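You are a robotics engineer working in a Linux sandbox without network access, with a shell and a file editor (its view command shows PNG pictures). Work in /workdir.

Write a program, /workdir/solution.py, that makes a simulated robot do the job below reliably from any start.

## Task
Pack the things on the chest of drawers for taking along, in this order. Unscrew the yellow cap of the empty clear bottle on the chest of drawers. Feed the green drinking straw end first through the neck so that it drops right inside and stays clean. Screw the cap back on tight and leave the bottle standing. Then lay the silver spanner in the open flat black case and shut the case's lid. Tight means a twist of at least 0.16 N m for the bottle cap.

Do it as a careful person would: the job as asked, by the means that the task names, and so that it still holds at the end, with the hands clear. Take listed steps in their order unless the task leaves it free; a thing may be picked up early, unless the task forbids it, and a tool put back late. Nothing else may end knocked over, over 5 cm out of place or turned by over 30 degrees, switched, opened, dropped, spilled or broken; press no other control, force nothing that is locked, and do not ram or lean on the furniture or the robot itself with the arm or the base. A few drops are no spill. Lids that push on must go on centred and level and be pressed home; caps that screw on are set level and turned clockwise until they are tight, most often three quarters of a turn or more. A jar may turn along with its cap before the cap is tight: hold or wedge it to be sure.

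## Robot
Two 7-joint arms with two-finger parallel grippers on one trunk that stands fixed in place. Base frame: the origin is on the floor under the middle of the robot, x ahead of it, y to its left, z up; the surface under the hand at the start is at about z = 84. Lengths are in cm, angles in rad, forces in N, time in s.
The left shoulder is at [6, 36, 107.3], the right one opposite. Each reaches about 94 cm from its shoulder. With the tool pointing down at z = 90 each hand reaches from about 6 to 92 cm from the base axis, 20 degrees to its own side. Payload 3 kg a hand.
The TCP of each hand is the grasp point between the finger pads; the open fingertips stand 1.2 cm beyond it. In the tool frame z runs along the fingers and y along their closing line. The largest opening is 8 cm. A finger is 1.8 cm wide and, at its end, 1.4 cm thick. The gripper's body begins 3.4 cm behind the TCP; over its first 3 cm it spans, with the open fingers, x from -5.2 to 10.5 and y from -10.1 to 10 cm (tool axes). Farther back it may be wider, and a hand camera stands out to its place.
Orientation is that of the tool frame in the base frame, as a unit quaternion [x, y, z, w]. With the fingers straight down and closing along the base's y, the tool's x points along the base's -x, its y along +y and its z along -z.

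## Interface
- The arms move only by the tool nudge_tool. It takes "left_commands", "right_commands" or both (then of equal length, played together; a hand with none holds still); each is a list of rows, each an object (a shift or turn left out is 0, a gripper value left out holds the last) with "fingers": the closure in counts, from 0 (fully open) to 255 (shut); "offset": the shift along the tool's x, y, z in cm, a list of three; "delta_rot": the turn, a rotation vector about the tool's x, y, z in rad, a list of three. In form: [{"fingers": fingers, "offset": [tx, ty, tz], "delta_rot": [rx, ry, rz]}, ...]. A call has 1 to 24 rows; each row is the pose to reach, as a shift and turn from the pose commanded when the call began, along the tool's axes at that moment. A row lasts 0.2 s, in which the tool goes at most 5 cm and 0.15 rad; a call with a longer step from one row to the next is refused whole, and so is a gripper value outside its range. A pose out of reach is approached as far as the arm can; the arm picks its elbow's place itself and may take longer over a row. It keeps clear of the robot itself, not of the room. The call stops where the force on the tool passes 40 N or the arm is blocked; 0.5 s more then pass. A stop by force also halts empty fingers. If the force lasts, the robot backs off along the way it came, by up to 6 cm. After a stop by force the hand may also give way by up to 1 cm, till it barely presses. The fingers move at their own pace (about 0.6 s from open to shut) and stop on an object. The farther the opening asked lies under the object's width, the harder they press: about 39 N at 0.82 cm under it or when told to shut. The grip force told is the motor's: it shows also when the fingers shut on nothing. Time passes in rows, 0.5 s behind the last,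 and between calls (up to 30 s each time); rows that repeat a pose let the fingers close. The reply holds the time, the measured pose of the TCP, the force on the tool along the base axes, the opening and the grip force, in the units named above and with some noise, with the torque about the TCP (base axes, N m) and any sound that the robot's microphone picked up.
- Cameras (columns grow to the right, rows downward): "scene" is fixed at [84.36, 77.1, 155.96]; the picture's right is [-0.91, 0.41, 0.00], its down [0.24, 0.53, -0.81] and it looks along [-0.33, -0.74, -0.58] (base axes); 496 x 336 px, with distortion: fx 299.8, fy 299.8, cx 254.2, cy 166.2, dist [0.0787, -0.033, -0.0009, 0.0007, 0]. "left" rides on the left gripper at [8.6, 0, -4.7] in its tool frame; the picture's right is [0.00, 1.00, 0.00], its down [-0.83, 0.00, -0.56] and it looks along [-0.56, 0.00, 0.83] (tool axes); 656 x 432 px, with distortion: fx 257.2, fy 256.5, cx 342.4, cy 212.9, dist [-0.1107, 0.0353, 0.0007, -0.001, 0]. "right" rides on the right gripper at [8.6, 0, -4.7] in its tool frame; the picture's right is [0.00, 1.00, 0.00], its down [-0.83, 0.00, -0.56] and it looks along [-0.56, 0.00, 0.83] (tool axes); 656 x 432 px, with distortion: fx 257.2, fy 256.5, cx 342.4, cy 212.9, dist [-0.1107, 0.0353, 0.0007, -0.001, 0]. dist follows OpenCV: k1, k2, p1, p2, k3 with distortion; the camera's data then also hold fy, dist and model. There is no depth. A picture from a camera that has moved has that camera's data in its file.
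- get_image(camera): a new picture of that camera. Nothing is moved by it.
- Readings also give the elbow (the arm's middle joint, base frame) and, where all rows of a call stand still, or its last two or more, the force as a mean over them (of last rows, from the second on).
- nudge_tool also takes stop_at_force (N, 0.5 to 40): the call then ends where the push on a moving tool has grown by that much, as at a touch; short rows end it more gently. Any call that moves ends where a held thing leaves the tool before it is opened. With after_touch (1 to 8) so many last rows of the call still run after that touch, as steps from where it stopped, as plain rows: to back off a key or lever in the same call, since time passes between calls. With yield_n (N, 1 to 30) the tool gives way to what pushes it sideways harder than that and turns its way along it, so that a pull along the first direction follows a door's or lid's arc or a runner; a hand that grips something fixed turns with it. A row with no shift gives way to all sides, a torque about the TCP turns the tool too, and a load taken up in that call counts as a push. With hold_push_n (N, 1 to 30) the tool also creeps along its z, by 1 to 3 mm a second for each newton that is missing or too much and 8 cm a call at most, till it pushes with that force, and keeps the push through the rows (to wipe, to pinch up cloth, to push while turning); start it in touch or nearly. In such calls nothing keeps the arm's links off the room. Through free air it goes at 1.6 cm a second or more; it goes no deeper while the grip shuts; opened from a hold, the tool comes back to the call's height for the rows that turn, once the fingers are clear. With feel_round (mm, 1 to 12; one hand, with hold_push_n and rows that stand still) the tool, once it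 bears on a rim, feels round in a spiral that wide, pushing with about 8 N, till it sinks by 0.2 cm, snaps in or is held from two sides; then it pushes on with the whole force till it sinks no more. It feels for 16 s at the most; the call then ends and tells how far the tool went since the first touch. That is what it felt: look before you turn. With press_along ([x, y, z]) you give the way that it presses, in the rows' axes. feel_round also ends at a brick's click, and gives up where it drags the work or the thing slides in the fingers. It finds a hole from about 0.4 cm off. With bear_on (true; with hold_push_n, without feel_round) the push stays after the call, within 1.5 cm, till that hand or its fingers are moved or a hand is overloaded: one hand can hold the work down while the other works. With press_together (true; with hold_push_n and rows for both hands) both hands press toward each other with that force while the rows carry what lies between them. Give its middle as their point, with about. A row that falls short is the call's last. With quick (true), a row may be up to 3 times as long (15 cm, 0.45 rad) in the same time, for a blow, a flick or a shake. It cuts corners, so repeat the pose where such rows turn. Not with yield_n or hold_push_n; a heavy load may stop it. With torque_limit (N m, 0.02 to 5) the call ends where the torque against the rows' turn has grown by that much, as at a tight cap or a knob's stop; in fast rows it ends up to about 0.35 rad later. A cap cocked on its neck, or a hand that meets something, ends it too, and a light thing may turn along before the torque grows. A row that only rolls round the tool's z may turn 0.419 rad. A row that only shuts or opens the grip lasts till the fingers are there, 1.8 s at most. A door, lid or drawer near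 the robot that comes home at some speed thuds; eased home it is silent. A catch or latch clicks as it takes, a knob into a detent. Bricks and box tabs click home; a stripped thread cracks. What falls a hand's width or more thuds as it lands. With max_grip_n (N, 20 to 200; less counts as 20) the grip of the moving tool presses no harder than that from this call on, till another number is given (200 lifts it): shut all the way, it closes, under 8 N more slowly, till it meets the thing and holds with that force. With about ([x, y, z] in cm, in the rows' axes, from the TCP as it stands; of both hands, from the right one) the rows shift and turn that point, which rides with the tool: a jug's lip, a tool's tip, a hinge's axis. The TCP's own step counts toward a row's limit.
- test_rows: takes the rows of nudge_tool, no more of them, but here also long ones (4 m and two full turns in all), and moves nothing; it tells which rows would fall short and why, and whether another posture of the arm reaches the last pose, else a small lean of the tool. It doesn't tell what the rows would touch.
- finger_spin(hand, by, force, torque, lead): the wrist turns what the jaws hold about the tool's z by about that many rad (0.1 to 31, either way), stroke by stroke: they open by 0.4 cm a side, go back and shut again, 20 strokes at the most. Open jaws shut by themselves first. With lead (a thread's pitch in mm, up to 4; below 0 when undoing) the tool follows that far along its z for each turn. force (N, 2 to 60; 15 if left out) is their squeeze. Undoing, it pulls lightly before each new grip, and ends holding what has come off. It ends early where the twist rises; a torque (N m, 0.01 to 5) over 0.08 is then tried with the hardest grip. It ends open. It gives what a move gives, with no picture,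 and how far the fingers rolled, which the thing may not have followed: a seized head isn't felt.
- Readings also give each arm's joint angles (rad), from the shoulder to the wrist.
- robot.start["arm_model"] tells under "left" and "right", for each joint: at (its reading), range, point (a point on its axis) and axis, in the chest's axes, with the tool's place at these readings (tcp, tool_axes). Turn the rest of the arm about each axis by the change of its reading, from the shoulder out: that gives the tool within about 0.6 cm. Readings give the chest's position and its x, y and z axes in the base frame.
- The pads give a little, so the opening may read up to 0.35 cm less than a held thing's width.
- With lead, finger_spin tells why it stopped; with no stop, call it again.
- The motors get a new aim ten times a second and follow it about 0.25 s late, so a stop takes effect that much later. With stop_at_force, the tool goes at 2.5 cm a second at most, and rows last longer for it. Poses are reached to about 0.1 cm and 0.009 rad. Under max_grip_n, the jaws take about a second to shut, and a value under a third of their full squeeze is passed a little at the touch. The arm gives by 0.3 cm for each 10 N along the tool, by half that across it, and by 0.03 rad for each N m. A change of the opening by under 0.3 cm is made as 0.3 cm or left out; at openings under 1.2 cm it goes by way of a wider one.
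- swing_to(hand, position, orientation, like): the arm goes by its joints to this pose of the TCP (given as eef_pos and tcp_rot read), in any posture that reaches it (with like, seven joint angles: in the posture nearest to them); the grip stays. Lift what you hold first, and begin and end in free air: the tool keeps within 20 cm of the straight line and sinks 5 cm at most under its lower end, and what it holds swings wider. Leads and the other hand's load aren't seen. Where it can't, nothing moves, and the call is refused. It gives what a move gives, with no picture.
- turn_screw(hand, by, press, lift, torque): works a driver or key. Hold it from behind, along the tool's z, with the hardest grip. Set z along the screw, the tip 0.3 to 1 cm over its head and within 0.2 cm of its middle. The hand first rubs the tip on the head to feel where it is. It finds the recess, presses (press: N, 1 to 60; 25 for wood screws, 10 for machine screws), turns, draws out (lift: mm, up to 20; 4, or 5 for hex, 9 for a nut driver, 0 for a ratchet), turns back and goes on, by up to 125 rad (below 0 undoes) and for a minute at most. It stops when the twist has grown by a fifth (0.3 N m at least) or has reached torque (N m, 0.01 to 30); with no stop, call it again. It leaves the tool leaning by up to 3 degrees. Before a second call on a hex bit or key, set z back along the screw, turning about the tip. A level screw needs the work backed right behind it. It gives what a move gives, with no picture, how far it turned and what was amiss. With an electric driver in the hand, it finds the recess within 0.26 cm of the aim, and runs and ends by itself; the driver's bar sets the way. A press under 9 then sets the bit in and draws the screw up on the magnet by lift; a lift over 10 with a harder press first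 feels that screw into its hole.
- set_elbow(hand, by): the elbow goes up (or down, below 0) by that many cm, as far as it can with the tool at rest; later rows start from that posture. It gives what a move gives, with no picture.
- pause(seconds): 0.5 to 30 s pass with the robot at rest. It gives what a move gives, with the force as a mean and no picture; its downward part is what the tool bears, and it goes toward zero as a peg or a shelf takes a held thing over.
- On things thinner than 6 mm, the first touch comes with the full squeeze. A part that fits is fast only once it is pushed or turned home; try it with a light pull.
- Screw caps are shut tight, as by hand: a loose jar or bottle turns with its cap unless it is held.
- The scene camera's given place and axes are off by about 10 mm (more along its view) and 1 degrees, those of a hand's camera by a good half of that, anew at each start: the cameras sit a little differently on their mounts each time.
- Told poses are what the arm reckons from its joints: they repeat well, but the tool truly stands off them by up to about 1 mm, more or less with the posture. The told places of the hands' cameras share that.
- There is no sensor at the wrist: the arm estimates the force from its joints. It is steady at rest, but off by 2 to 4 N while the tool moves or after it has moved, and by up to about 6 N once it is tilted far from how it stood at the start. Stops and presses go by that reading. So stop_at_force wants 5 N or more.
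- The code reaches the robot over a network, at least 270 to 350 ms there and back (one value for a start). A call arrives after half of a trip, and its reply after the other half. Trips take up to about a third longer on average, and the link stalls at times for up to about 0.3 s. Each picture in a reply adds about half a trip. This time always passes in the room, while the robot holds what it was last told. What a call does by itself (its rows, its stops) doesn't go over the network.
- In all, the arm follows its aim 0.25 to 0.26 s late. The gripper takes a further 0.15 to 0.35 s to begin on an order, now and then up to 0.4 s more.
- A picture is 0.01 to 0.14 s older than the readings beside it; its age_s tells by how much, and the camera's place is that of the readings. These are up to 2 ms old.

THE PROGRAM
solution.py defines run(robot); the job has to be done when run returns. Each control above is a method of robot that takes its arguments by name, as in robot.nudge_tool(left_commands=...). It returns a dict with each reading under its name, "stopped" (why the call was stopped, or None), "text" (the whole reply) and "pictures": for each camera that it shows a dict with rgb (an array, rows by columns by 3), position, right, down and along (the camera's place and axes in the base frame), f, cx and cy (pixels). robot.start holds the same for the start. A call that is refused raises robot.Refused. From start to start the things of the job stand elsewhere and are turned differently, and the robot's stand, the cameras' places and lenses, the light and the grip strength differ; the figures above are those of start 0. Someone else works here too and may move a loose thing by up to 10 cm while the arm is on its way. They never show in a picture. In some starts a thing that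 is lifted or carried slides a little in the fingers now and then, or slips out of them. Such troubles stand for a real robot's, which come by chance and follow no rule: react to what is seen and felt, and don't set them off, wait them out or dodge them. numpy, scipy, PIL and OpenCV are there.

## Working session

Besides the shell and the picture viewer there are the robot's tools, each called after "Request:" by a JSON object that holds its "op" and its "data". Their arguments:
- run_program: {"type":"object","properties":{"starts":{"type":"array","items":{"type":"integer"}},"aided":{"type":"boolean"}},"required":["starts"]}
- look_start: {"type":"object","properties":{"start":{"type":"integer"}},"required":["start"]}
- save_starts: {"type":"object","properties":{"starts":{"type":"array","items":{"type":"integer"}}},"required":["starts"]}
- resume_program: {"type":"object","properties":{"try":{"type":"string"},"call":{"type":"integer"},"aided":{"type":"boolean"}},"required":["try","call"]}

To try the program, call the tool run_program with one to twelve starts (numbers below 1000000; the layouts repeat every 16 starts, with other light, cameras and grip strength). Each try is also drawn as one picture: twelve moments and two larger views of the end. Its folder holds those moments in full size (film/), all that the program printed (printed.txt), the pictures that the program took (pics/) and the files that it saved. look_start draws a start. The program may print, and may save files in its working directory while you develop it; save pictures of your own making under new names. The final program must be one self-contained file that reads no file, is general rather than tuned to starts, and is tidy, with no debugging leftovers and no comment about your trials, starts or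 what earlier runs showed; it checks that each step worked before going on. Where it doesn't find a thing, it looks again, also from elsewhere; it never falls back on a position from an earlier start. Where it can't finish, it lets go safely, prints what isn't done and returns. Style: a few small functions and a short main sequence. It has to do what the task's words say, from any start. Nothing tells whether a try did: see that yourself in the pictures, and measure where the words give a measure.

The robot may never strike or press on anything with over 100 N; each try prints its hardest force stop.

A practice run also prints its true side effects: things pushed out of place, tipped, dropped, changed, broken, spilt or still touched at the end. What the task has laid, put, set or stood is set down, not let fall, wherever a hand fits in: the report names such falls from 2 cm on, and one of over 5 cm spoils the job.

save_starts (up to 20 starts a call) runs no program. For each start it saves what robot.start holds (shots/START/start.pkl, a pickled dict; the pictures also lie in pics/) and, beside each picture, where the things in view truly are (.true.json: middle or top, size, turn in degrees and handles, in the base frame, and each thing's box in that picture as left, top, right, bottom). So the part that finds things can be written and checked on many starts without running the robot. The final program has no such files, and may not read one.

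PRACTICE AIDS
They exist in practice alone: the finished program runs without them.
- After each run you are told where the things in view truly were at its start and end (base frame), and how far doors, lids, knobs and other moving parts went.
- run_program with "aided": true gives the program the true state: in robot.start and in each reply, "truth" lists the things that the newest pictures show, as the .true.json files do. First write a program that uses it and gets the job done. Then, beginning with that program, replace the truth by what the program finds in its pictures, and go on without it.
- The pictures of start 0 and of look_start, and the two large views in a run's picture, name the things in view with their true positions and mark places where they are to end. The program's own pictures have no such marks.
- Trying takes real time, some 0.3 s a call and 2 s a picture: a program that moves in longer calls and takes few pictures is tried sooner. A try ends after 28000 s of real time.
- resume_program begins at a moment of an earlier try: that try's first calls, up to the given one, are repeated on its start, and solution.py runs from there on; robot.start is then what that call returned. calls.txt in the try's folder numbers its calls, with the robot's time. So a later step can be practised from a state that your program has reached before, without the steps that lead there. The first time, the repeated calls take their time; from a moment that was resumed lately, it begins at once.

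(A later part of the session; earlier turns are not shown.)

```bash
cd /workdir; cat src/c_see.py src/d_cell.py
```

```text
# ---------------------------------------------------------------- pictures

def ramp(value, low, high):
    return np.clip((value - low) / (high - low), 0, 1)


def contrast(image):
    """How far each pixel stands out from its surroundings, so that glare does not count."""
    return image + 2.56 - cv2.medianBlur(np.uint8(np.clip(50 * image + 128, 0, 255)), 51) / 50


class View:
    """A picture with its camera; mount is the camera's turn and shift from where it is said to sit."""

    def __init__(self, picture, mount, robot_balls):
        self.rgb, self.mount, self.robot_balls = picture['rgb'], mount, robot_balls
        self.told_eye = np.array(picture['position'])
        self.told_axes = Rot.from_matrix(np.transpose([picture['right'], picture['down'], picture['along']])).as_matrix()
        self.lens = np.array([[picture['f'], 0, picture['cx']], [0, picture['fy'], picture['cy']], [0, 0, 1]])
        self.dist = np.array(picture['dist'])
        self.wood = np.array([62., 51., 47.])
        self.cues = {}

    eye = property(lambda self: self.told_eye + self.told_axes @ self.mount[3:])
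    axes = property(lambda self: self.told_axes @ turned(self.mount[:3], 1))

    def pixels(self, points):
        local = (points - self.eye) @ self.axes
        xy = local[..., :2] / np.maximum(local[..., 2:], .1)
        square = np.minimum((xy ** 2).sum(-1, keepdims=True), 4)
        k1, k2, p1, p2 = self.dist[:4]
        xy = xy * (1 + k1 * square + k2 * square ** 2 + 2 * (xy @ [p2, p1])[..., None]) + square * [p2, p1]
        return xy * self.lens.diagonal()[:2] + self.lens[:2, 2]

    def own_rays(self, pixels):
        xy = cv2.undistortPointsIter(np.float64(pixels).reshape(-1, 1, 2), self.lens, self.dist, None, None, (3, 30, 1e-6))
        return unit(np.insert(xy[:, 0], 2, 1, axis=1))

    def rays(self, cue):
        """Directions in which a cue shows."""
        rows, columns = np.nonzero(self.cue(cue) > .5)
        return self.own_rays(np.c_[columns, rows]) @ self.axes.T if len(rows) else np.zeros((0, 3))

    def sample(self, image, points):
        return map_coordinates(image, np.moveaxis(self.pixels(points), -1, 0)[::-1], order=1)

    @cached_property
    def free(self):
        """1 where the robot is not in the picture."""
        height, width = self.rgb.shape[:2]
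        rays = self.own_rays(grid(np.arange(1.5, height, 4), np.arange(1.5, width, 4))[:, ::-1]) @ self.told_axes.T
        toward, radii = self.robot_balls[0] - self.told_eye, self.robot_balls[1] + .3
        outside = norm(toward) > radii + 1
        hidden = (rays @ toward[outside].T > np.sqrt(norm(toward[outside]) ** 2 - radii[outside] ** 2)).any(1)
        return cv2.resize(np.float32(~hidden).reshape(height // 4, width // 4), (width, height))

    @cached_property
    def features(self):
        grey = cv2.createCLAHE(3, (6, 4)).apply(cv2.cvtColor(self.rgb, cv2.COLOR_RGB2GRAY))
        sift = cv2.SIFT_create(1500, contrastThreshold=.015, enable_precise_upscale=True)
        points, marks = sift.detectAndCompute(grey, np.uint8(self.free > .9))
        return self.own_rays([p.pt for p in points]), np.sqrt(marks / marks.sum(1, keepdims=True))

    def learn_wood(self, chest):
        """Take the colour of the chest's top in this picture as the measure of all colours."""
        points = np.insert(placed(grid(np.arange(-21, 21), np.arange(-38, 38)), chest), 2, TOP, axis=1)
        points = points[self.sample(self.free * self.cue('brown'), points) > .5]
        if len(points) > 100:
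            self.wood = np.array([np.median(self.sample(np.float32(self.rgb[..., i]), points)) for i in range(3)])
        self.cues = {}

    def cue(self, name):
        if name not in self.cues:
            smooth = cv2.GaussianBlur(np.float32(self.rgb), (0, 0), 1.5 if name in ('brown', 'black') else .6)
            self.cues[name] = np.float32(CUES[name](*np.log((smooth + 4) / (self.wood + 4)).transpose(2, 0, 1)))
        return self.cues[name]


CUES = {
    'brown': lambda r, g, b: ramp(r - b, -.2, -.1) * ramp(r - b, .4, .3) * ramp(g, .7, .4) * ramp(g, -.7, -.5),
    'blue': lambda r, g, b: ramp(b - r, .4, .7),
    'white': lambda r, g, b: ramp(np.minimum(r, b), .3, .7),
    'black': lambda r, g, b: ramp(r, -.1, -.4) * ramp(b - r, .7, .5) * ramp(b - r, .07, .19),
    'yellow': lambda r, g, b: ramp(np.minimum(r, g) - b, .35, .65) * ramp(r - g, .45, .3),
    'green': lambda r, g, b: ramp(g - np.maximum(r, b), .15, .45),
    'greenish': lambda r, g, b: ramp(g - np.maximum(r, b), .04, .14),
    'steel': lambda r, g, b: ramp(contrast(2 * b - r), .12, .5) * ramp(g - np.maximum(r, b), .25, .1),
    'pale': lambda r, g, b: (r + g) / 2,
}


def calibrate(views):
    """The mount that makes the rays to the same marks in a hand's pictures meet."""
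    pairs = []
    for (i, a), (j, b) in itertools.combinations(enumerate(views), 2):
        for best, second in cv2.BFMatcher().knnMatch(a.features[1], b.features[1], k=2):
            if best.distance < .8 * second.distance:
                pairs.append((i, j, a.features[0][best.queryIdx], b.features[0][best.trainIdx]))
    check(len(pairs) > 50, 'the pictures have too little in common')
    first, second, rays_a, rays_b = map(np.array, zip(*pairs))
    told_axes, told_eyes = np.array([v.told_axes for v in views]), np.array([v.told_eye for v in views])

    def misses(mount):
        axes, eyes = told_axes @ turned(mount[:3], 1), told_eyes + told_axes @ mount[3:]
        a, b = np.einsum('nij,nj->ni', axes[first], rays_a), np.einsum('nij,nj->ni', axes[second], rays_b)
        base = unit(eyes[second] - eyes[first])
        return 257 * (np.cross(base, a) * b).sum(1) / np.hypot(norm(np.cross(base, a)), norm(np.cross(base, b)))

    mount, usual = np.zeros(6), np.array([.01] * 3 + [1] * 3)
    for pixels in (8, 3, 1, .5):
        near = np.abs(misses(mount)) < 4 * pixels
        fit = least_squares(lambda m: np.r_[misses(m)[near], .3 * m / usual], mount, loss='cauchy', f_scale=pixels, x_scale=usual)
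        mount = fit.x
    return mount, (.5 * np.sqrt(np.linalg.inv(fit.jac.T @ fit.jac).diagonal()) / usual).max()


# ---------------------------------------------------------------- finding things

def layer(views, cue, z, ticks):
    """What the views show of a cue on a level plane, sharp and blurred."""
    points = np.stack([*np.meshgrid(*ticks, indexing='ij'), np.full((len(ticks[0]), len(ticks[1])), z)], -1)
    total, seen = .003, .01
    for view in views:
        shown = cv2.remap(np.dstack([view.cue(cue) * view.free, view.free]), np.float32(view.pixels(points)), None, cv2.INTER_LINEAR)
        total, seen = total + shown[..., 0], seen + shown[..., 1]
    return total / seen, cv2.GaussianBlur(total / seen, (0, 0), 3)


def flat_score(model, fine, views, places):
    """A function that scores a level model at places like these.

    A model is a list of (cue, height, groups of points, weight); of each, the group that shows the cue most counts.
    """
    reach = max(norm(part[2][0]).max() for part in model) + 3
    low, high = places[:, :2].min(0) - reach, places[:, :2].max(0) + reach
    ticks = [np.arange(a, b, fine) for a, b in zip(low, high)]
    layers = {key: layer(views, *key, ticks) for key in {part[:2] for part in model}}

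    def score(blurred, trial):
        def shown(image, points):
            return map_coordinates(image, np.moveaxis(placed(points, trial) - low, -1, 0) / fine, order=1, mode='nearest').mean(-1)

        return sum(weight * np.max([shown(layers[cue, z][blurred], points) for points in groups], 0)
                   for cue, z, groups, weight in model)

    return score


def refine(score, places, step):
    """Search with the blurred score, again along the best place's heading, and then near it with the sharp score."""
    step = np.array(step)
    for slide in (10, 0):
        best = climb(partial(score, True), places, 1.5 * step, rounds=6, tries=20)[0]
        noise = RNG.normal(size=(200, 3)) * np.linspace(0, 1, 200)[:, None]
        places = best + step * noise + np.outer(RNG.normal(size=200), slide * step[0] * flat(best[2])) * bool(step[2])
    return climb(partial(score, False), places, step / 2, keep=2, rounds=9)


def outline(half, count):
    along = np.linspace(-1, 1, count)
    return np.vstack([grid(along, (-1, 1)), grid((-1, 1), along[1:-1])]) * half


def ring(radius, count=16):
    return radius * flat(np.arange(count) * 2 * np.pi / count)[:, :2]


def rod_model(cue, length, shaft, head, flank):
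    along, end = np.linspace(-1, 1, 13) * (length / 2 - 2), length / 2 * np.array([1, -1])
    parts = [([grid(along, (-shaft, shaft))], .7), ([grid(along[::2], (side,)) for side in (-flank, flank)], -.7),
             ([grid(np.outer(end, 1 - np.array([.6, 1.4, 2.4]) / length).ravel(), (-head, head))], .3),
             ([grid(end * (1 + .8 / length), (-head, head))], -.3)]
    return [(cue, TOP + .35, groups, weight) for groups, weight in parts]


CHEST_MODEL = [('brown', TOP, [outline(CHEST - 1, 12)], 1), ('brown', TOP, [outline(CHEST + 1, 12)], -.7),
               ('brown', TOP, [grid(range(-18, 19, 6), range(-35, 36, 7))], 3),
               ('blue', TOP, [grid(CHEST[0] + np.array([3, 6]), range(-36, 37, 8))], 1)]
FAN_MODEL = [('white', TOP + 2, [np.vstack([ring(9), ring(5, 8)])], 1), ('white', TOP + 2, [ring(13)], -.6)]
STRAW_MODEL = rod_model('green', STRAW_LENGTH, .12, .12, .9)
SPANNER_MODEL = rod_model('steel', SPANNER_LENGTH, .3, .75, 1.6)
BODY = np.array([(2.5, 3.15, 0), (4, 3.15, 0), (6, 3.15, 0), (8.5, 3.15, 0), (10.5, 3.03, 0), (12, 3.03, 0), (14, 3.17, 0),
                 (15.5, 3.17, -.06), (16.8, 3, -.2), (18, 2.7, -.35), (19, 2.25, -.55), (19.8, 1.7, -.7)]) + [TOP, 0, 0]
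RIM_SLOPES = -np.array([0, .12, .25, .45, .7, 1.1, 1.7, 2.6])
CAP_EDGES = np.vstack([grid([CAP + .75], [1.55], RIM_SLOPES), grid([CAP - .75], [1.55], -RIM_SLOPES)])
NECK_EDGES = grid([NECK], [1.3], RIM_SLOPES)
BOX_EDGES = np.array([p for p in grid(*[(-1, -.4, .4, 1)] * 2, (-1, 1)) if np.abs(p[:2]).max() == 1])


def round_score(views, cue, gain, profile, blurred, places):
    """How much more of a cue shows just inside an upright round thing than just outside.

    Its profile is a list of (height, radius, slope).
    """
    height, radius, slope = profile.T
    total, seen = 0, len(profile) / 2
    for view in views:
        toward = view.eye[:2] - places[:, :2]
        cosine = (radius + slope * (view.eye[2] - height)) / norm(toward)[:, None]
        around = bearing(toward)[:, None] + np.multiply.outer([1, -1], np.arccos(np.clip(cosine, -1, 1)))
        edge = places[:, None] * [1, 1, 0] + radius[:, None] * flat(around) + height[:, None] * UP
        outward = (.5 if blurred else .12) * unit(flat(around) - slope[:, None] * UP)
        weight = view.sample(view.free, edge) * (np.abs(cosine) < 1)
        step = np.tanh(gain * (view.sample(view.cue(cue), edge - outward) - view.sample(view.cue(cue), edge + outward)))
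        total, seen = total + (weight * np.maximum(step, -.3 * step)).sum((0, 2)), seen + weight.sum((0, 2))
    return total / seen


def bottle_score(views, capped, blurred, places):
    top = ('yellow', 1.5, CAP_EDGES) if capped else ('pale', 2.5, NECK_EDGES)
    return .6 * round_score(views, 'pale', 2.5, BODY, blurred, places) + .4 * round_score(views, *top, blurred, places)


def cap_score(views, blurred, places):
    return round_score(views, 'yellow', 1.5, CAP_EDGES + [LOOSE_CAP - CAP, 0, 0], blurred, places)


def case_score(views, lid, blurred, places):
    """How much blacker it is just inside the case's outline than just outside."""
    boxes = [solid((0, 0, TOP + 1.7), (*CASE, 1.7)), *lid_solids(np.zeros(3), lid)]
    margin = 1.2 if blurred else .3
    inner = np.vstack([centre + (BOX_EDGES * np.maximum(half - margin, 0)) @ axes.T for centre, half, _, axes in boxes])
    outer = np.vstack([centre + (BOX_EDGES * (half + margin)) @ axes.T for centre, half, _, axes in boxes])
    rot, origin = yawed(places[:, 2]), places * [1, 1, 0]
    totals, seen = np.zeros((2, len(places))), np.full((2, len(places)), 3.)
    for view in views:
        eye = np.einsum('ni,nij->nj', view.eye - origin, rot)[:, None]
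        beside = True
        for centre, half, _, axes in boxes:
            start, way = (eye - centre) @ axes, (outer - eye) @ axes + 1e-9
            spread = (half + margin / 2) / np.abs(way)
            beside = beside & ((-start / way - spread).max(-1) > (-start / way + spread).min(-1))
        for i, (points, counts) in enumerate(((inner, 1), (outer, beside))):
            points = origin[:, None] + points @ rot.swapaxes(1, 2)
            weight = view.sample(view.free, points) * counts
            totals[i] += (weight * (view.sample(view.cue('black'), points) - .5)).sum(1)
            seen[i] += weight.sum(1)
    return totals[0] / seen[0] - totals[1] / seen[1]


# ---------------------------------------------------------------- the work place

# How a thing is searched for: the least score that counts, the spacing and headings of the first tries, the later steps.
Kind = namedtuple('Kind', 'sure spacing headings step')
KINDS = {'bottle': Kind(.33, .8, [0], (.3, .3, 0)), 'cap': Kind(.4, .8, [0], (.3, .3, 0)),
         'case': Kind(.45, 3, range(0, 360, 15), (.8, .8, .08)),
         'straw': Kind(.45, 1.2, range(0, 180, 9), (.45, .45, .04)),
         'spanner': Kind(.56, 1.2, range(0, 180, 9), (.45, .45, .06))}
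RODS = {'straw': (STRAW_LENGTH, .7), 'spanner': (SPANNER_LENGTH - 2, 1), 'cap': (0, 2)}
SURVEY = [(0, .75, 0, 38), (.8, .95, 0, 38), (0, 1.4, .8, 42), (0, 1.15, 0, 33), (0, 1.4, -.8, 42), (-.8, .95, 0, 38)]


class Cell:
    """The robot, its latest readings, and the places where the things were last seen."""

    def __init__(self, robot):
        self.robot, self.read = robot, dict(robot.start)
        self.arms = self.left, self.right = Arm(self, 'left'), Arm(self, 'right')
        self.mounts = {'left': self.left.mount, 'right': self.right.mount, 'scene': np.zeros(6)}
        self.places, self.homes, self.lost, self.doubtful = {}, {}, set(), []
        self.capped, self.fed, self.tight, self.lid = True, False, False, LID_OPEN
        self.sounds, self.work_spot = '', None

    def call(self, control, **arguments):
        reply = getattr(self.robot, control)(**arguments)
        self.read.update(reply)
        self.sounds += str(reply.get('heard', ''))
        return reply

    def view(self, camera, reply):
        balls = [np.concatenate(parts) for parts in zip(*(arm.balls(arm.q) for arm in self.arms))]
        view = View(reply['pictures'][camera], self.mounts[camera], balls)
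        if 'chest' in self.places:
            view.learn_wood(self.places['chest'])
        return view

    def picture(self, camera):
        return self.view(camera, self.call('get_image', camera=camera))

    def shape(self, name, place, skip=()):
        if name == 'case':
            return tray_solids(place) * ('tray' not in skip) + lid_solids(place, self.lid) * ('lid' not in skip)
        if name == 'unseen':
            return [solid(at(place, TOP), (*CHEST, 23), 0, yawed(place[2]))]
        if name in RODS:
            return rod_solids(place, *RODS[name])
        return {'chest': chest_solids, 'fan': fan_solids, 'bottle': bottle_solids}[name](place)

    def things(self, *skip):
        skip += tuple(arm.holds for arm in self.arms if arm.holds != 'bottle')
        return sum((self.shape(name, place, skip) for name, place in self.places.items() if name not in skip), self.doubtful)

    @contextmanager
    def supposing(self, name, place):
        real, self.places[name] = self.places[name], place
        try:
            yield
        finally:
            self.places[name] = real

    def solids(self, arm, *skip):
        other = self.other(arm)
        return self.things(*skip) + TRUNK + other.solids(other.q) * (other.side not in skip)

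    def other(self, arm):
        return self.right if arm is self.left else self.left

    def overhang(self, points, margin=4.):
        """How far points lie outside the chest's top, less a margin."""
        chest = self.places['chest']
        local = (points[..., :2] - chest[:2]) @ yawed(chest[2])[:2, :2]
        return norm(np.maximum(np.abs(local) - CHEST + margin, 0))

    def anywhere(self, spacing, headings=(0,)):
        """Places all over the chest's top."""
        local = grid(np.arange(1 - CHEST[0], CHEST[0], spacing), np.arange(1 - CHEST[1], CHEST[1], spacing), headings)
        return np.c_[placed(local, self.places['chest']), local[:, 2]]

    def scorer(self, name, views, places):
        if name in ('straw', 'spanner'):
            return flat_score(STRAW_MODEL if name == 'straw' else SPANNER_MODEL, .15, views, places)
        return {'case': partial(case_score, views, self.lid), 'bottle': partial(bottle_score, views, self.capped),
                'cap': partial(cap_score, views)}[name]

    def search(self, arm, name, views=()):
        """Find a thing anywhere on the top, looking from one side after another until it is seen for sure."""
        views, kind = list(views), KINDS[name]
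        places = self.anywhere(kind.spacing, np.radians(kind.headings))
        target = self.places.get(name, self.places['chest'])
        for wish in [*SURVEY[::-1], None]:
            if len(views) > 2:
                place, score = refine(self.scorer(name, views, places), places, kind.step)
                if score > kind.sure:
                    self.places[name], self.doubtful = place, []
                    self.lost.discard(name)
                    return
                target = self.places['chest']
            check(wish, f'the {name} is not to be seen')
            views.append(arm.look(at(target, TOP), *wish))

    def confirm(self, name, views):
        """Correct a thing's place by the views; False if they do not show it there, or show it better nearby."""
        last, kind = self.places[name], KINDS[name]
        places = self.anywhere(kind.spacing, np.radians(kind.headings))
        places = np.vstack([last, places[norm(places[:, :2] - last[:2]) < 13]])
        score = self.scorer(name, views, places)
        pull = {'bottle': .3, 'case': .06}.get(name, .02) * np.array([1, 1, 50])
        place, _ = climb(lambda trial: score(False, trial) - (trial - last) ** 2 @ pull,
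                         last + kind.step * RNG.normal(size=(200, 3)), np.divide(kind.step, 2), keep=2, rounds=9)
        here, (rival, there) = score(False, place[None])[0], refine(score, places, kind.step)
        if here < .6 * kind.sure or (there > max(here + .05, kind.sure) and norm(rival[:2] - place[:2]) > 1.5):
            self.doubtful = self.shape(name, rival) * bool(there > kind.sure)
            return False
        self.places[name] = place
        return True

    def look_again(self, arm, name, views=None):
        """Make sure that a thing is still in its place, from other sides too if there is any doubt."""
        last, tool, retreat = self.places[name], arm.pose, arm.retreat
        if self.confirm(name, views or [arm.picture()]):
            return
        self.lost.add(name)
        arm.withdraw()
        posture = arm.q
        self.search(arm, name)
        change = self.places[name] - last
        check(norm(change[:2]) < 1.5 and abs(np.sin(change[2])) < .15, f'the {name} has moved')
        arm.travel(posture)
        arm.retreat = retreat
        arm.move(tool)


def find_furniture(cell, views):
    places = grid(range(10, 101, 4), range(-70, 71, 4), np.radians(range(-96, 97, 6)))
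    chest, score = refine(flat_score(CHEST_MODEL, .5, views, places), places, (1.5, 1.5, .035))
    check(score > 2, 'the chest of drawers is not in view')
    for view in views:
        view.learn_wood(chest)
    cell.places.update(chest=chest, unseen=chest)
    places = cell.anywhere(2)
    cell.places['fan'] = at(refine(flat_score(FAN_MODEL, .5, views, places), places, (1.5, 1.5, 0))[0], chest[2])


def survey(cell):
    """Look over the chest with each hand, set its camera right, and find the things."""
    first = {camera: cell.picture(camera) for camera in cell.mounts}
    find_furniture(cell, list(first.values()))
    views = []
    for arm in (cell.right, cell.left):
        cell.other(arm).park()
        away = at(cell.places['chest'] - arm.shoulder, 0)
        target = at(arm.shoulder, TOP) + min(norm(away) - 8, 80) * unit(away)
        own = [first[arm.side]] + [arm.look(target, *wish) for wish in SURVEY]
        arm.mount[:], doubt = calibrate(own)
        check(doubt < .5, f'the {arm.side} camera could not be set right')
        views += own
    find_furniture(cell, views)
    for name in ('bottle', 'case', 'straw', 'spanner'):
        cell.search(cell.left, name, views)
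    del cell.places['unseen']
```

```bash
cd /workdir; cat src/e_ways.py
```

```text
# ---------------------------------------------------------------- ways to get at the things

# Paths of the tool in the frame of a thing, with a cost each. The hand looks at the thing from the first poses.
Ways = namedtuple('Ways', 'thing paths costs width skip spare')
HEADINGS = np.radians(range(0, 360, 15))
CAP_GRIP, STRAW_DROP = TOP + 22.5, TOP + 23.7


def ways(thing, options, width=8., skip=(), spare=lambda place: []):
    """skip names the things that the hand may touch, and spare gives further room that it has to leave free."""
    paths, costs = zip(*options)
    return Ways(thing, np.array(paths), np.array(costs, float), width, skip, spare)


def raised(tool, *heights):
    return [shifted(tool, height * UP) for height in heights]


def cap_ways(holder=0.):
    """Straight down on the bottle, with the camera best across the heading of the hand that holds it."""
    return ways('bottle', [(raised(pose(CAP_GRIP * UP, leaning(heading, 0.)), 6.5, 4, 1.5), 3 * np.cos(heading - holder) ** 2)
                           for heading in HEADINGS])


def loose_cap_ways():
    tools = [pose((LOOSE_CAP + CAP_GRIP - CAP) * UP, leaning(heading, 0.)) for heading in HEADINGS]
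    return ways('cap', [(raised(tool, 12, 4, 0), 0) for tool in tools], 5.5, ('cap',))


def hold_ways():
    options = []
    for heading, lean in grid(HEADINGS, np.radians([90, 80, 70])):
        tool = pose((TOP + 14) * UP - .4 * flat(heading), leaning(heading, lean))
        options.append(([shifted(tool, up * UP - back * flat(heading)) for back, up in ((11, 3), (6, .5), (0, 0))], 3 * np.cos(lean)))
    return ways('bottle', options, skip=('bottle',), spare=headroom)


def carry_ways(track):
    """Take the bottle by its top, carry it just over the chest along the track, and draw back."""
    options = []
    for heading, lean, roll in grid(HEADINGS, np.radians([0, 20, 40, 60, 80]), (0, np.pi)):
        tool = pose((CAP + .1 + .4 * np.cos(lean)) * UP, leaning(heading, lean) @ turned(UP, roll))
        back = UP / 3 - tool[:3, 2]
        carry = [shifted(tool, point + 1.3 * UP) for point in track]
        options.append(([shifted(tool, 8 * back), shifted(tool, 3.5 * back), tool, *carry, shifted(carry[-1], 5 * back)], 2 * lean + roll / 3))
    return ways('bottle', options, skip=('bottle',))


def pick_pose(along, heading, lean):
    """The fingertips just over the top, astride a thing that lies along x."""
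    rot = leaning(heading, lean)
    return pose((along, 0, TOP + .1 + .9 * abs(np.sin(lean))) - FINGERTIP * rot[:, 2], rot)


def straw_ways():
    options = []
    for end, inward, turn, lean in grid((0, np.pi), (2.5, 5, 8), (0, np.pi), (0, -.25, .25, -.5, .5)):
        tool = pick_pose((inward - STRAW_LENGTH / 2) * np.cos(end), end + turn, lean)
        options.append((raised(tool, 12, 4, 0), .4 * inward + turn / 3 + 4 * abs(lean)))
    return ways('straw', options, 2.5, ('straw',))


def feed_pose(tip, direction, heading, height):
    """The tool pose that hangs a straw, given in the tool's frame, straight over the neck with its tip at this height."""
    rot = frame(-UP, flat(heading)) @ frame(direction, UP).T
    return pose(height * UP - rot @ tip, rot)


def feed_ways(tip=(-19, 0, 1), direction=(-1, 0, 0), headings=HEADINGS):
    tools = [feed_pose(np.array(tip), np.array(direction), heading, NECK) for heading in headings]
    return ways('bottle', [(raised(tool, 4.5, -8, STRAW_DROP + 2 * abs(direction[2]) - tool[2, 3]), 0) for tool in tools], .6)


def spanner_ways(lean):
    options = [(raised(pick_pose(along, heading, lean), 12, 4, 0), abs(along)) for along, heading in grid((0, -1.5, 1.5), (0, np.pi))]
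    return ways('spanner', options, 3.3, ('spanner',))


def lay_ways(lean, along):
    """Into the case, tipped away from its lid; along is where the fingers are on the spanner."""
    options = []
    for heading, tip, x, y, turn in grid((0, np.pi), np.radians([15, 20, 25]), (-1, 0, 1), (-.6, -1.2, -1.8), (-.25, 0, .25)):
        tool = pose((x, y, TOP + 1.8), turned((1, 0, 0), tip) @ yawed(turn)) @ shifted(pick_pose(along * np.cos(heading), heading, lean), -TOP * UP)
        options.append(([shifted(tool, (0, -2, 13)), shifted(tool, (0, 0, 4)), tool], 3 * tip + .4 * abs(x) + 2 * abs(turn)))
    return ways('case', options, 1.8, ('spanner',))


def lid_ways(angle):
    """Come behind the lid with shut fingertips and follow its arc."""
    lids = [lid_frame(np.zeros(3), a) for a in np.linspace(angle, np.radians(15), 7)]
    options = []
    for (out, behind), along, (heading, lean), roll in itertools.product(
            ((10, 2), (11.5, 3), (12.4, 2.6)), (-7.5, -4, 0, 4, 7.5), [(0., 0.), *grid(HEADINGS[::3], (.3, .6, 1))], HEADINGS[::6]):
        rot = leaning(heading, lean) @ turned(UP, roll)
        tips = [(along, out, -LID_DEPTH - behind)] + [(along, 10.3, -LID_DEPTH - 1)] * 6
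        path = [pose(hinge + axes @ tip - .3 * rot[:, 2], rot) for (hinge, axes), tip in zip(lids, tips)]
        entry = [shifted(path[0], back * unit(UP / 2 - rot[:, 2])) for back in (9, 5.5, 3, 1.5)]
        options.append((entry + path, .15 * abs(along) + 1.5 * lean))
    found, lid = ways('case', options, 0., ('lid', 'spanner')), lid_solids(np.zeros(3), angle)
    clear = gap(*carried(np.vstack([HAND, finger_balls(0)]), found.paths[:, :5]), lid).min(1) > .7
    return found._replace(paths=found.paths[clear], costs=found.costs[clear])


def slide_ways(start, end):
    """Put shut fingertips down on the case's middle line, and push its front wall along that line."""
    options = []
    for heading, lean in grid(HEADINGS, (0, .3)):
        down, pushed = (shifted(pick_pose(0, heading, lean), (0, y, 1.7)) for y in (start, end))
        options.append((raised(down, 12, 5, 0) + raised(pushed, 0, 5), 6 * lean + 3 * np.cos(heading) ** 2))
    return ways('case', options, 0., ('tray', 'spanner') + ('lid',) * bool(end > start))


def press_ways():
    options = []
    for heading, lean in grid(HEADINGS, (0, .3, .6)):
        tool = shifted(pick_pose(0, heading, lean), (0, -4.3, RIM + LID_DEPTH - TOP))
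        options.append((raised(tool, 12, 4), 6 * lean))
    return ways('case', options, 0.)


def choose(cell, arm, options, alone=False):
    """Plan one of the ways; alone leaves the other arm out of account."""
    place = cell.places[options.thing]
    solids = cell.solids(arm, *options.skip, *('left', 'right') * alone) + options.spare(place)
    return arm.plan(stand(place) @ options.paths, options.costs, solids, options.width)


def free_arm(cell, *needs):
    """An empty hand that can follow one of each of these ways, with the other arm parked; or None."""
    for arm in (cell.right, cell.left):
        if not arm.holds and all(choose(cell, arm, options, alone=True) for options in needs):
            cell.other(arm).park()
            return arm
    return None


def approach(cell, arm, options):
    """Go toward a thing, looking at it twice more on the way; gives the rest of the path."""
    choice = arm and (choose(cell, arm, options) or choose(cell, arm, options))
    check(choice, f'no hand can get at the {options.thing}')
    path = options.paths[choice.index]
    arm.travel(choice.postures[0])
    arm.opening, arm.retreat = options.width, []
    for tool in path[:2]:
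        arm.retreat = [arm.pose]
        arm.move(stand(cell.places[options.thing]) @ tool, fingers=None if arm.holds else closure_for(options.width))
        cell.look_again(arm, options.thing)
    path = stand(cell.places[options.thing]) @ path
    arm.retreat = [path[1], path[0]]
    return path[2:]
```

```bash
cd /workdir; cat src/f_job.py
```

```text
# ---------------------------------------------------------------- moving things about

def free_room(cell, spots, *skip):
    """How far spots on the top are from its edge and from the things on it."""
    column = spots[..., None, :] * [1, 1, 0] + np.outer(TOP + np.array([1, 11, 21]), UP)
    things = cell.things('chest', *skip) + lid_solids(cell.places['case'], 0.)
    return np.minimum(gap(column, 0, things), 20 - cell.overhang(spots, 20))


def put_down(cell, arm):
    """Lay what a hand holds on a free part of the top."""
    name, spots = arm.holds, cell.anywhere(4, HEADINGS[::3])
    along = np.insert(placed(grid(np.linspace(-.5, .5, 7) * RODS[name][0], [0]), spots), 2, 0, axis=-1)
    room = np.minimum(free_room(cell, along).min(1), 8)
    spots, costs = spots[room > 3], (.1 * norm(at(arm.pos, 0) - spots * [1, 1, 0]) - room)[room > 3]
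    paths = np.array([raised(stand(spot) @ arm.grasp, 12, 1.5) for spot in spots])
    choice = arm.plan(paths, costs, cell.solids(arm), 3.3)
    check(choice, f'there is no room to put the {name} down')
    arm.travel(choice.postures[0])
    arm.opening, arm.retreat = arm.width + 2, [paths[choice.index, 0]]
    arm.move(paths[choice.index, 1])
    arm.touch(1.7)
    cell.places[name] = spots[choice.index]
    arm.let_go()


def free_track(cell, spot):
    """The shifts that take the bottle round the tall things, and if it can be the flat ones, to a spot; or None."""
    start = at(cell.places['bottle'], 0)
    bends = np.vstack([(start + spot) / 2, cell.anywhere(3)])
    points = np.concatenate([np.linspace(start, bends, 12), np.linspace(bends, spot, 12)])
    room = free_room(cell, points, 'bottle', 'straw', 'spanner')
    costs = norm(bends - start) + norm(spot - bends) + 2 * np.maximum(6 - free_room(cell, points, 'bottle'), 0).sum(0)
    costs[room.min(0) < min(4.5, room[0, 0] - .3, room[-1, 0] - .3)] = np.inf
    return [0 * start, bends[costs.argmin()] - start, spot - start] if np.isfinite(costs.min()) else None


def carry_bottle(cell, spot):
    """Stand the bottle at a spot; False if no hand has a way there."""
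    track = free_track(cell, spot)
    arm = track and free_arm(cell, carry_ways(track))
    if not arm:
        return False
    grasp, *path, _ = approach(cell, arm, carry_ways(track))
    start, back = cell.places['bottle'], (arm.retreat[-1] - grasp)[:3, 3]
    arm.move(grasp)
    check(2.2 < arm.grip(255, 25) < 3.6, 'the hand has missed the bottle')
    arm.holds = 'bottle'
    cell.homes.setdefault('bottle', start)
    try:
        arm.move(*path, step=1.5)
    finally:
        cell.places['bottle'] = at(start + arm.pos - grasp[:3, 3], 0)
        arm.retreat = [shifted(arm.pose, back)]
        if arm.gripping:
            arm.touch(2.1)
    arm.let_go()
    cell.look_again(arm, 'bottle')
    return True


def workable(cell, spot):
    """Whether both hands could do the rest of their work with the bottle standing here."""
    needs = [(cell.right, cap_ways()), (cell.left, hold_ways())]
    if not cell.fed:
        needs += [(cell.left, feed_ways()), (cell.left, straw_ways())][:1 if cell.left.holds == 'straw' else 2]
    with cell.supposing('bottle', spot):
        return gap(at(spot, CAP + 8)[None], 13.5, cell.things('bottle')) > 0 and all(
            (choice := choose(cell, arm, options, alone=True)) and choice.room > 1 for arm, options in needs)


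def make_workable(cell):
    """Stand the bottle elsewhere if the hands cannot work on it where it is."""
    bottle = cell.places['bottle']
    if cell.work_spot is not None and norm(bottle - cell.work_spot) < 1.5:
        return
    if not (workable(cell, bottle) or workable(cell, bottle)):
        if cell.left.holds == 'straw':
            put_down(cell, cell.left)
        elif cell.left.holds:
            cell.left.let_go()
        spots = cell.anywhere(2)
        room = free_room(cell, spots, 'bottle')
        stretch = np.maximum(norm(spots - at(cell.right.shoulder, 0)) - 68, 0)
        costs = stretch - 1.5 * np.minimum(room, 10) + .15 * norm(spots - bottle) + RNG.uniform(0, 2, len(spots))
        for spot in [spots[i] for i in np.argsort(costs) if room[i] > 5.5][:40]:
            if workable(cell, spot) and carry_bottle(cell, spot):
                break
    cell.work_spot = cell.places['bottle']


def put_bottle_back(cell):
    home = cell.homes.get('bottle')
    if home is not None and norm(cell.places['bottle'] - home) > 3.5:
        spots = home + np.insert(np.vstack([(0, 0), ring(1.5, 8), ring(3, 8)]), 2, 0, axis=1)
        spots = spots[np.argsort(.2 * norm(spots - home) - np.minimum(free_room(cell, spots, 'bottle'), 4.5))]
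        check(any(carry_bottle(cell, spot) for spot in spots[:5]), 'the bottle cannot be put back')


# ---------------------------------------------------------------- the cap

def hold_bottle(cell):
    """Hold the bottle from the side with the left hand; gives the hand's heading."""
    left = cell.left
    if left.holds == 'bottle':
        return bearing(left.pose[:3, 2])
    make_workable(cell)
    if not cell.right.holds or not choose(cell, left, hold_ways()):
        cell.right.park()
    left.move(*approach(cell, left, hold_ways()))
    check(5 < left.grip(255, 20) < 6.6, 'the left hand has missed the bottle')
    left.holds, across = 'bottle', left.pose[:3, 1]
    cell.places['bottle'] = at(cell.places['bottle'] + across * (at(left.pos - cell.places['bottle'], 0) @ across), 0)
    return bearing(left.pose[:3, 2])


def spin(cell, by, force, **options):
    """Turn the cap until the wrist stops by itself; gives the reason and the angle."""
    rolled = 0
    for more in (0, 15, 30):
        reply = cell.call('finger_spin', hand='right', by=by, force=force + more, lead=3 * int(np.sign(by)), **options)
        rolled += abs(reply['fingers rolled'])
        if reply['stopped']:
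            break
    return str(reply['stopped']), rolled


def take_cap(right):
    right.take('cap', np.array([[0, 0, .6, 1.7]]), loose_cap_ways().paths[0, -1])
    right.lift(4.5)


def twist_off(cell):
    cell.lost.add('cap')
    stopped, _ = spin(cell, -12, 30)
    check('come off' in stopped and 2.6 < cell.right.width < 3.4, f'the cap has not come off ({stopped})')
    cell.capped = False
    cell.lost.remove('cap')
    take_cap(cell.right)


def look_at_bottle(cell):
    return [cell.right.look(at(cell.places['bottle'], CAP - 8), side, .6) for side in (-.8, 0, .8)]


def find_cap(cell):
    """A cap that has left the hand is either on the neck or on the top."""
    views, top = look_at_bottle(cell), at(cell.places['bottle'], CAP + .3)[None]
    cell.capped = np.median([view.sample(view.cue('yellow'), top) for view in views]) > .5
    cell.places.pop('cap', None)
    if cell.capped:
        cell.lost.remove('cap')
    else:
        cell.search(cell.right, 'cap', views)


def pick_cap(cell):
    cell.left.park()
    cell.right.move(*approach(cell, cell.right, loose_cap_ways()))
    check(2.6 < cell.right.grip(255, 25) < 3.4, 'the hand has missed the cap')
    del cell.places['cap']
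    take_cap(cell.right)


def unscrew_cap(cell):
    if cell.capped:
        above, = approach(cell, cell.right, cap_ways(hold_bottle(cell)))
        cell.right.move(shifted(above, (CAP_GRIP - above[2, 3]) * UP))
        twist_off(cell)


def screw_cap_on(cell):
    right = cell.right
    if cell.tight:
        return
    if cell.capped:
        unscrew_cap(cell)
    elif not right.holds:
        pick_cap(cell)
    right.move(*approach(cell, right, cap_ways(hold_bottle(cell))))
    check(right.touch(2.5), 'the cap has not met the neck')
    if right.pos[2] > CAP_GRIP + .9:
        cell.call('nudge_tool', right_commands=[{}] * 2, hold_push_n=6, feel_round=5)
    stopped, rolled = spin(cell, 12, 25, torque=.4)
    right.holds, right.load, cell.capped = None, NOTHING, True
    cell.tight = 'torque' in stopped and rolled > 3 and right.pos[2] < CAP_GRIP + .4
    if not cell.tight:
        twist_off(cell)
        raise Trouble(f'the cap has not run home ({stopped})')
    right.let_go()
    cell.left.let_go()
    cell.look_again(right, 'bottle', [right.picture(), cell.left.picture()])


# ---------------------------------------------------------------- the straw

def take_rod(cell, arm, name, length, radius):
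    """Note that the hand holds a long thing, with balls along it from its near end to its far end, and lift it."""
    grasp = np.linalg.inv(stand(cell.places[name])) @ arm.pose
    ends = sorted([np.linalg.solve(grasp, [x, 0, TOP + .35, 1])[:3] for x in (length / 2, -length / 2)], key=norm)
    arm.take(name, np.insert(np.linspace(*ends, 12), 3, radius, axis=1), grasp)
    arm.lift(8, step=1.5)


def pick_straw(cell):
    """The straw bears no more than a slight pinch, and the jaws stop that exactly only if they have just been shut."""
    left = cell.left
    left.grip(255)
    left.move(*approach(cell, left, straw_ways()))
    left.grip(closure_for(.6))
    check(left.gripping, 'the fingers have missed the straw')
    take_rod(cell, left, 'straw', STRAW_LENGTH, .5)


def sight_straw(arm, views, tip, direction):
    """The tip and direction, in the tool's frame, of a straw that two views show near the expected line."""
    rot, pos = arm.pose[:3, :3], arm.pos
    eyes, bundles = [(view.eye - pos) @ rot for view in views], [view.rays('green') @ rot for view in views]
    for tolerance in (5, 1.5, .7):
        normals = []
        for eye, rays in zip(eyes, bundles):
            across = np.cross(rays, direction)
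            along = (np.cross(tip - eye, rays) * across).sum(1) / norm(across) ** 2
            near = (np.abs(unit(across) @ (eye - tip)) < tolerance) & (along > -STRAW_LENGTH) & (along < 4 + tolerance)
            check(near.sum() > 40, 'the straw is not to be seen in the hand')
            normals.append(np.linalg.svd(rays[near], full_matrices=False)[2][2])
        line = unit(np.cross(*normals))
        tip = tip + np.percentile(along[near], 99.5) * direction
        direction = line * np.sign(line @ direction)
        tip = np.linalg.solve([*normals, direction], [*np.sum(np.multiply(normals, eyes), 1), direction @ tip])
    return tip, direction


def watch_neck(cell):
    """Set the right camera beside the neck, across the left hand's way; gives the headings that it can guide."""
    left, neck = cell.left, at(cell.places['bottle'], NECK + 3)
    plans = [choose(cell, left, options, alone=True) for options in (feed_ways(), straw_ways())]
    check(plans[0], 'the left hand cannot bring the straw over the bottle')
    avoid = [part for plan in plans if plan for q in plan.postures for part in left.solids(q)]
    sides = HEADINGS[plans[0].index] - bearing(cell.right.shoulder - neck) + np.array([1, -1]) * np.pi / 2
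    view = cell.right.look(neck, sides, .5, 0, 30, [*avoid, solid(neck + 10 * UP, (0, 0, 18), 8)])
    return HEADINGS[np.abs(np.cos(HEADINGS - bearing(neck - view.eye))) < .6]


def straw_is_in(cell, views):
    """Whether a straw shows within the bottle's body, and none over its neck."""
    axis = at(cell.places['bottle'], 0)
    inside = axis + grid(*[np.linspace(-2.6, 2.6, 21)] * 2, TOP + np.array([4, 7, 10, 13, 16])).reshape(-1, 5, 3)
    over = axis + grid(*[np.linspace(-1, 1, 9)] * 2, [NECK + 2.5])
    return (max(np.median(view.sample(view.cue('greenish'), inside).max(0)) for view in views) > .5
            and min(view.sample(view.cue('green'), over).max() for view in views) < .5)


def find_straw(cell, views=()):
    """A straw that has left the hand is either in the bottle or on the top."""
    if not (views and straw_is_in(cell, views)):
        views = look_at_bottle(cell)
        cell.search(cell.right, 'bottle', views)
    cell.fed = straw_is_in(cell, views)
    if cell.fed:
        del cell.places['straw']
        cell.lost.remove('straw')
    else:
        cell.search(cell.right, 'straw', views)


def feed_straw(cell):
    left, right = cell.arms
    if cell.fed:
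        return
    make_workable(cell)
    headings = watch_neck(cell)
    if left.holds == 'bottle':
        left.let_go()
        cell.look_again(left, 'bottle', [left.picture(), right.picture()])
    if not left.holds:
        pick_straw(cell)
    tip, direction = left.load[-1, :3], unit(left.load[-1, :3] - left.load[0, :3])
    choice = choose(cell, left, feed_ways(tip, direction, headings))
    check(choice, 'the left hand cannot bring the straw over the bottle')
    left.travel(choice.postures[0])
    for height in (NECK + 1.2, NECK - 2.5):
        views = [left.picture(), right.picture()]
        tip, direction = sight_straw(left, views, tip, direction)
        cell.look_again(right, 'bottle', views[1:])
        left.move(stand(cell.places['bottle']) @ feed_pose(tip, direction, headings[choice.index], height), step=1)
        left.retreat = [shifted(left.pose, (NECK + 4.5 - height) * UP)]
    left.lift(STRAW_DROP + 2 * abs(direction[2]) - left.pos[2], step=1)
    left.opening, left.retreat = 3.3, [shifted(left.pose, 3 * UP), shifted(left.pose, 5 * UP - 8 * left.pose[:3, 2])]
    cell.lost.add('straw')
    left.let_go()
    find_straw(cell, [left.picture(), right.picture()])
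    check(cell.fed, 'the straw is not in the bottle')


# ---------------------------------------------------------------- the spanner and the case

def pick_spanner(cell):
    for lean in (0, -.3, .3, -.6, .6):
        if arm := free_arm(cell, spanner_ways(lean), lay_ways(lean, 0)):
            break
    path = approach(cell, arm, spanner_ways(lean))
    arm.move(*path)
    check(.6 < arm.grip(255) < 1.6, 'the hand has missed the spanner')
    take_rod(cell, arm, 'spanner', SPANNER_LENGTH - 1.5, 1.1)
    return arm


def spanner_is_in(cell):
    ends = placed(grid((-6.5, 6.5), [0]), cell.places['spanner']) - cell.places['case'][:2]
    return (np.abs(ends @ yawed(cell.places['case'][2])[:2, :2]) < CASE).all()


def lay_spanner(cell):
    arm = next((arm for arm in cell.arms if arm.holds == 'spanner'), None)
    if arm or not spanner_is_in(cell):
        arm = arm or pick_spanner(cell)
        middle, axis = arm.load[:, :3].mean(0), unit(arm.load[-1, :3] - arm.load[0, :3])
        arm.move(*approach(cell, arm, lay_ways(-np.arctan(axis[2] / axis[0]), middle[0])))
        check(arm.touch(2.6) and arm.gripping, 'the spanner has not met the floor of the case')
        cell.places['spanner'] = at(arm.pos + arm.pose[:3, :3] @ middle, bearing(arm.pose[:3, :3] @ axis))
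        arm.lift(.2)
        arm.let_go()
        cell.look_again(arm, 'spanner')
        check(spanner_is_in(cell), 'the spanner is not in the case')
    del cell.places['spanner']


def moved_back(case, distance):
    return case + distance * yawed(case[2])[:, 1]


def slide_case(cell, distance):
    """Draw the open case forward from inside (distance below 0), or push the shut case back from outside."""
    options = slide_ways(-2.5, distance - 5.2) if distance < 0 else slide_ways(-10.5, distance - 7.3)
    arm = free_arm(cell, options)
    *path, up = approach(cell, arm, options)
    cell.homes.setdefault('case', cell.places['case'])
    arm.move(*path, step=1)
    cell.places['case'] = moved_back(cell.places['case'], distance)
    arm.retreat = [up, shifted(up, 7 * UP)]
    arm.withdraw()
    cell.look_again(arm, 'case')


def room_needed(cell):
    """How far the case has to come forward for fingers to get behind its lid."""
    options, case = lid_ways(cell.lid), cell.places['case']
    bottle = at(cell.places['bottle'], TOP + 2)[None]
    for distance in (0, 3, 4.5, 6, 7.5, 9):
        place = moved_back(case, -distance)
        with cell.supposing('case', place):
            choices = [choose(cell, arm, options, alone=True) for arm in cell.arms]
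        if distance and gap(bottle, 3.5, tray_solids(place)) < 0:
            break
        if any(choice and choice.room > min(distance, 1.2) for choice in choices):
            return distance
    raise Trouble('the fingers cannot get behind the lid')


def look_at_lid(cell, arm):
    """Find out how far the lid is open, and where the case is now."""
    views = [arm.look(at(cell.places['case'], RIM), side, .8) for side in (-.8, 0, .8)]
    step = KINDS['case'].step
    places = cell.places['case'] + step * RNG.normal(size=(300, 3)) * 2
    fits = {lid: refine(partial(case_score, views, lid), places, step) for lid in (LID_DOWN, .7, 1.4, LID_OPEN)}
    cell.lid = max(fits, key=lambda lid: fits[lid][1])
    cell.places['case'] = fits[cell.lid][0]
    cell.lost.discard('lid')


def lower_lid(cell):
    if cell.lid == LID_DOWN:
        return
    if distance := room_needed(cell):
        slide_case(cell, -distance)
    options = lid_ways(cell.lid)
    arm = free_arm(cell, options)
    path = approach(cell, arm, options)
    arm.move(*path[:3], step=1)
    cell.sounds = ''
    cell.lost.add('lid')
    try:
        arm.move(*path[3:], step=1)
    finally:
        arm.retreat = [shifted(arm.pose, 7 * unit(UP - arm.pose[:3, 2]))]
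    cell.lid = LID_DOWN
    arm.withdraw()
    look_at_lid(cell, arm)
    check(cell.lid == LID_DOWN, 'the lid is still open')


def latch_lid(cell):
    arm = free_arm(cell, press_ways())
    approach(cell, arm, press_ways())
    arm.lift(-2.5)
    for force in (8, 16, 25, 33):
        check(arm.touch(2.5, force), 'the lid is not under the fingers')
        if 'click' in cell.sounds:
            break
        arm.lift(.7)
    check('click' in cell.sounds, 'the lid has not clicked shut')
    arm.withdraw()


def put_case_back(cell):
    case = cell.places['case']
    distance = (cell.homes.get('case', case) - case) @ yawed(case[2])[:, 1]
    if distance > 2.5:
        slide_case(cell, distance - .7)


# ---------------------------------------------------------------- the job

def clear_hands(cell):
    """Draw the hands back after a trouble, and note what has slipped out of them."""
    for arm in (cell.right, cell.left):
        if arm.holds and not arm.gripping:
            cell.lost.add(arm.holds)
        if arm.holds in RODS and arm.gripping:
            arm.withdraw()
        elif arm.holds or arm.retreat:
            arm.let_go()


def recover(cell):
    clear_hands(cell)
    cell.work_spot = None
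    finders = {'straw': find_straw, 'cap': find_cap, 'lid': partial(look_at_lid, arm=cell.right)}
    for name in sorted(cell.lost):
        if name in finders:
            finders[name](cell)
        else:
            cell.search(cell.right, name)


def give_up(cell):
    for arm in cell.arms:
        if arm.holds:
            put_down(cell, arm)


def attempt(cell, step, between=recover):
    """Do a step, beginning it anew after each trouble; tells whether it was done."""
    for again in range(8):
        try:
            if again:
                between(cell)
            step(cell)
            return True
        except Exception as trouble:
            print(f'{step.__name__}: {trouble}')
    return False


def run(robot):
    cell = Cell(robot)
    steps = [survey, unscrew_cap, feed_straw, screw_cap_on, put_bottle_back, lay_spanner, lower_lid, latch_lid, put_case_back]
    while steps and attempt(cell, steps[0]):
        del steps[0]
    if steps:
        attempt(cell, clear_hands, clear_hands)
        attempt(cell, give_up, clear_hands)
    print('Not done: ' + ', '.join(step.__name__ for step in steps) if steps else 'Done.')
```

```bash
cd /workdir; ls runs dev; cat dev/ed.py dev/tr.sh dev/err.py dev/logs.py
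```

```text
dev:
build.sh
c1.py
c2.py
cal.py
common.py
dbg.py
e1.py
e2.py
e3.py
e4.py
e5.py
e6.py
ed.py
err.py
fake.py
kin.py
lay.png
lay.py
lib0.py
logs.py
m0.png
m1.png
m2.png
m3.png
mont.py
ov.py
ovb.py
plan.py
s.png
s1.png
sheet.py
t1.py
t14.py
t_blk.py
t_chest.py
t_conf.py
t_cue.py
t_dbg.py
t_det.py
t_det2.py
t_det3.py
t_gap.py
t_green.py
t_hit.py
t_hook.py
t_hook2.py
t_lean.py
t_lid.py
t_link.py
t_plan.py
t_room.py
t_sight.py
t_steel.py
t_survey.py
t_ways.py
tab.py
tr.sh
x_survey.py
z.py

runs:
002_start0
003_start0
004_start0
005_start0
006_start0
007_start0
008_start0
009_start0
010_start0
011_start0
012_start0
014_start1
014_start10
014_start13
014_start7
015_start0
015_start11
015_start12
015_start14
015_start15
015_start2
015_start3
015_start4
015_start5
015_start6
015_start8
015_start9
016_start0
016_start7
016_start8
017_start1
017_start2
017_start3
017_start4
017_start5
017_start6
017_start7
017_start9
018_start17
018_start18
018_start19
018_start23
018_start25
018_start26
018_start27
018_start28
018_start29
018_start30
018_start31
018_start32
019_start0
019_start32
020_start17
020_start18
020_start2
020_start32
020_start5
import os; os.chdir('/workdir/src')
A,B,C,D,E,F='a_geo.py b_arm.py c_see.py d_cell.py e_ways.py f_job.py'.split()
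def sub(p,a,b,new):
    s=open(p).read(); i=s.index(a); j=s.index(b,i) if b else len(s); open(p,'w').write(s[:i]+new+s[j:])
def rep(p,a,b):
    s=open(p).read(); assert a in s,a; open(p,'w').write(s.replace(a,b))
#!/bin/bash
# tr.sh RUN from to : compact trace
awk -v a=$2 -v b=$3 '$1=="REFUSED"{if(p)print substr($0,1,90);next} {p=($1>=a&&$1<=b)} p' /workdir/runs/$1/trace.txt | sed -e 's/<attempt//; s/<attemp\b//; s/, the commanded.*//; s/; the commanded pose.*//' -e "s/{'camera': '[a-z]*'} //; s/'//g; s/stopped in row/row/; s/the force on the tool changed by as much as was asked/FORCE/; s/, /,/g" | sed -E "s/(move|swing|picture|grip|lift|travel)<(picture<|travel<|lift<)?/\1</; s/\{max_grip_n: 200\} //" | cut -c1-${4:-190}
from t_det import truth_place,err
from logs import *
log=readlog(sys.argv[1]); idx=eval(sys.argv[2]) if len(sys.argv)>2 else range(15,len(log))
for i in idx:
    l=log[i]; nxt=log[min(i+1,len(log)-1)]; out=f"{i} t{l['read']['t']:.0f} {l['cam'][0]} {l['tag'][:30]:30}"
    for n in('bottle','straw','spanner','case'):
        if n in nxt['places']:
            try: out+=f" {n[:3]} {truth_place(l['truth'],n)[:2].round(1)} e{norm(err(n,nxt['places'][n],l['truth'])[:2]):.1f}"
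            except Exception: pass
    print(out)
import pickle,glob,sys
sys.path.insert(0,'/workdir/dev')
exec(''.join(open(f).read() for f in sorted(glob.glob('/workdir/src/*.py'))))
np.set_printoptions(precision=2,suppress=True,linewidth=200)
def readlog(run):
    out=[]; f=open(glob.glob(f'/workdir/runs/{run}/log.pkls')[0],'rb')
    while True:
        try: out.append(pickle.load(f))
        except EOFError: return out
def mkviews(log,mounts=None,chest=None):
    if mounts is None:
        mounts={l['cam']:l['mount'] for l in log}
    V=[View(l['pic'],mounts[l['cam']],l['balls']) for l in log]
    chest=log[-1]['places']['chest'] if chest is None else chest
    for v in V: v.learn_wood(chest)
    return V
def sheet(ims,cols=3,w=656,gamma=.75,name='/workdir/dev/s.png'):
    h=w*ims[0].shape[0]//ims[0].shape[1]
    ims=[cv2.resize(i,(w,h),interpolation=cv2.INTER_AREA if w<i.shape[1] else cv2.INTER_CUBIC) for i in ims]
    while len(ims)%cols: ims.append(np.zeros_like(ims[0]))
    im=np.vstack([np.hstack(ims[i:i+cols]) for i in range(0,len(ims),cols)])
    cv2.imwrite(name,(255*(im/255)**gamma).astype(np.uint8))
def label(im,t):
    im=np.ascontiguousarray(im); cv2.putText(im,t,(5,22),0,.7,(0,255,255),2); return im
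if __name__=='__main__':
    log=readlog(sys.argv[1]); idx=eval(sys.argv[2]) if len(sys.argv)>2 else range(len(log))
    sheet([label(log[i]['pic']['rgb'][:,:,::-1],f"{i} {log[i]['cam'][0]} {log[i]['tag']}") for i in idx],int(sys.argv[3]) if len(sys.argv)>3 else 3,int(sys.argv[4]) if len(sys.argv)>4 else 600)
```

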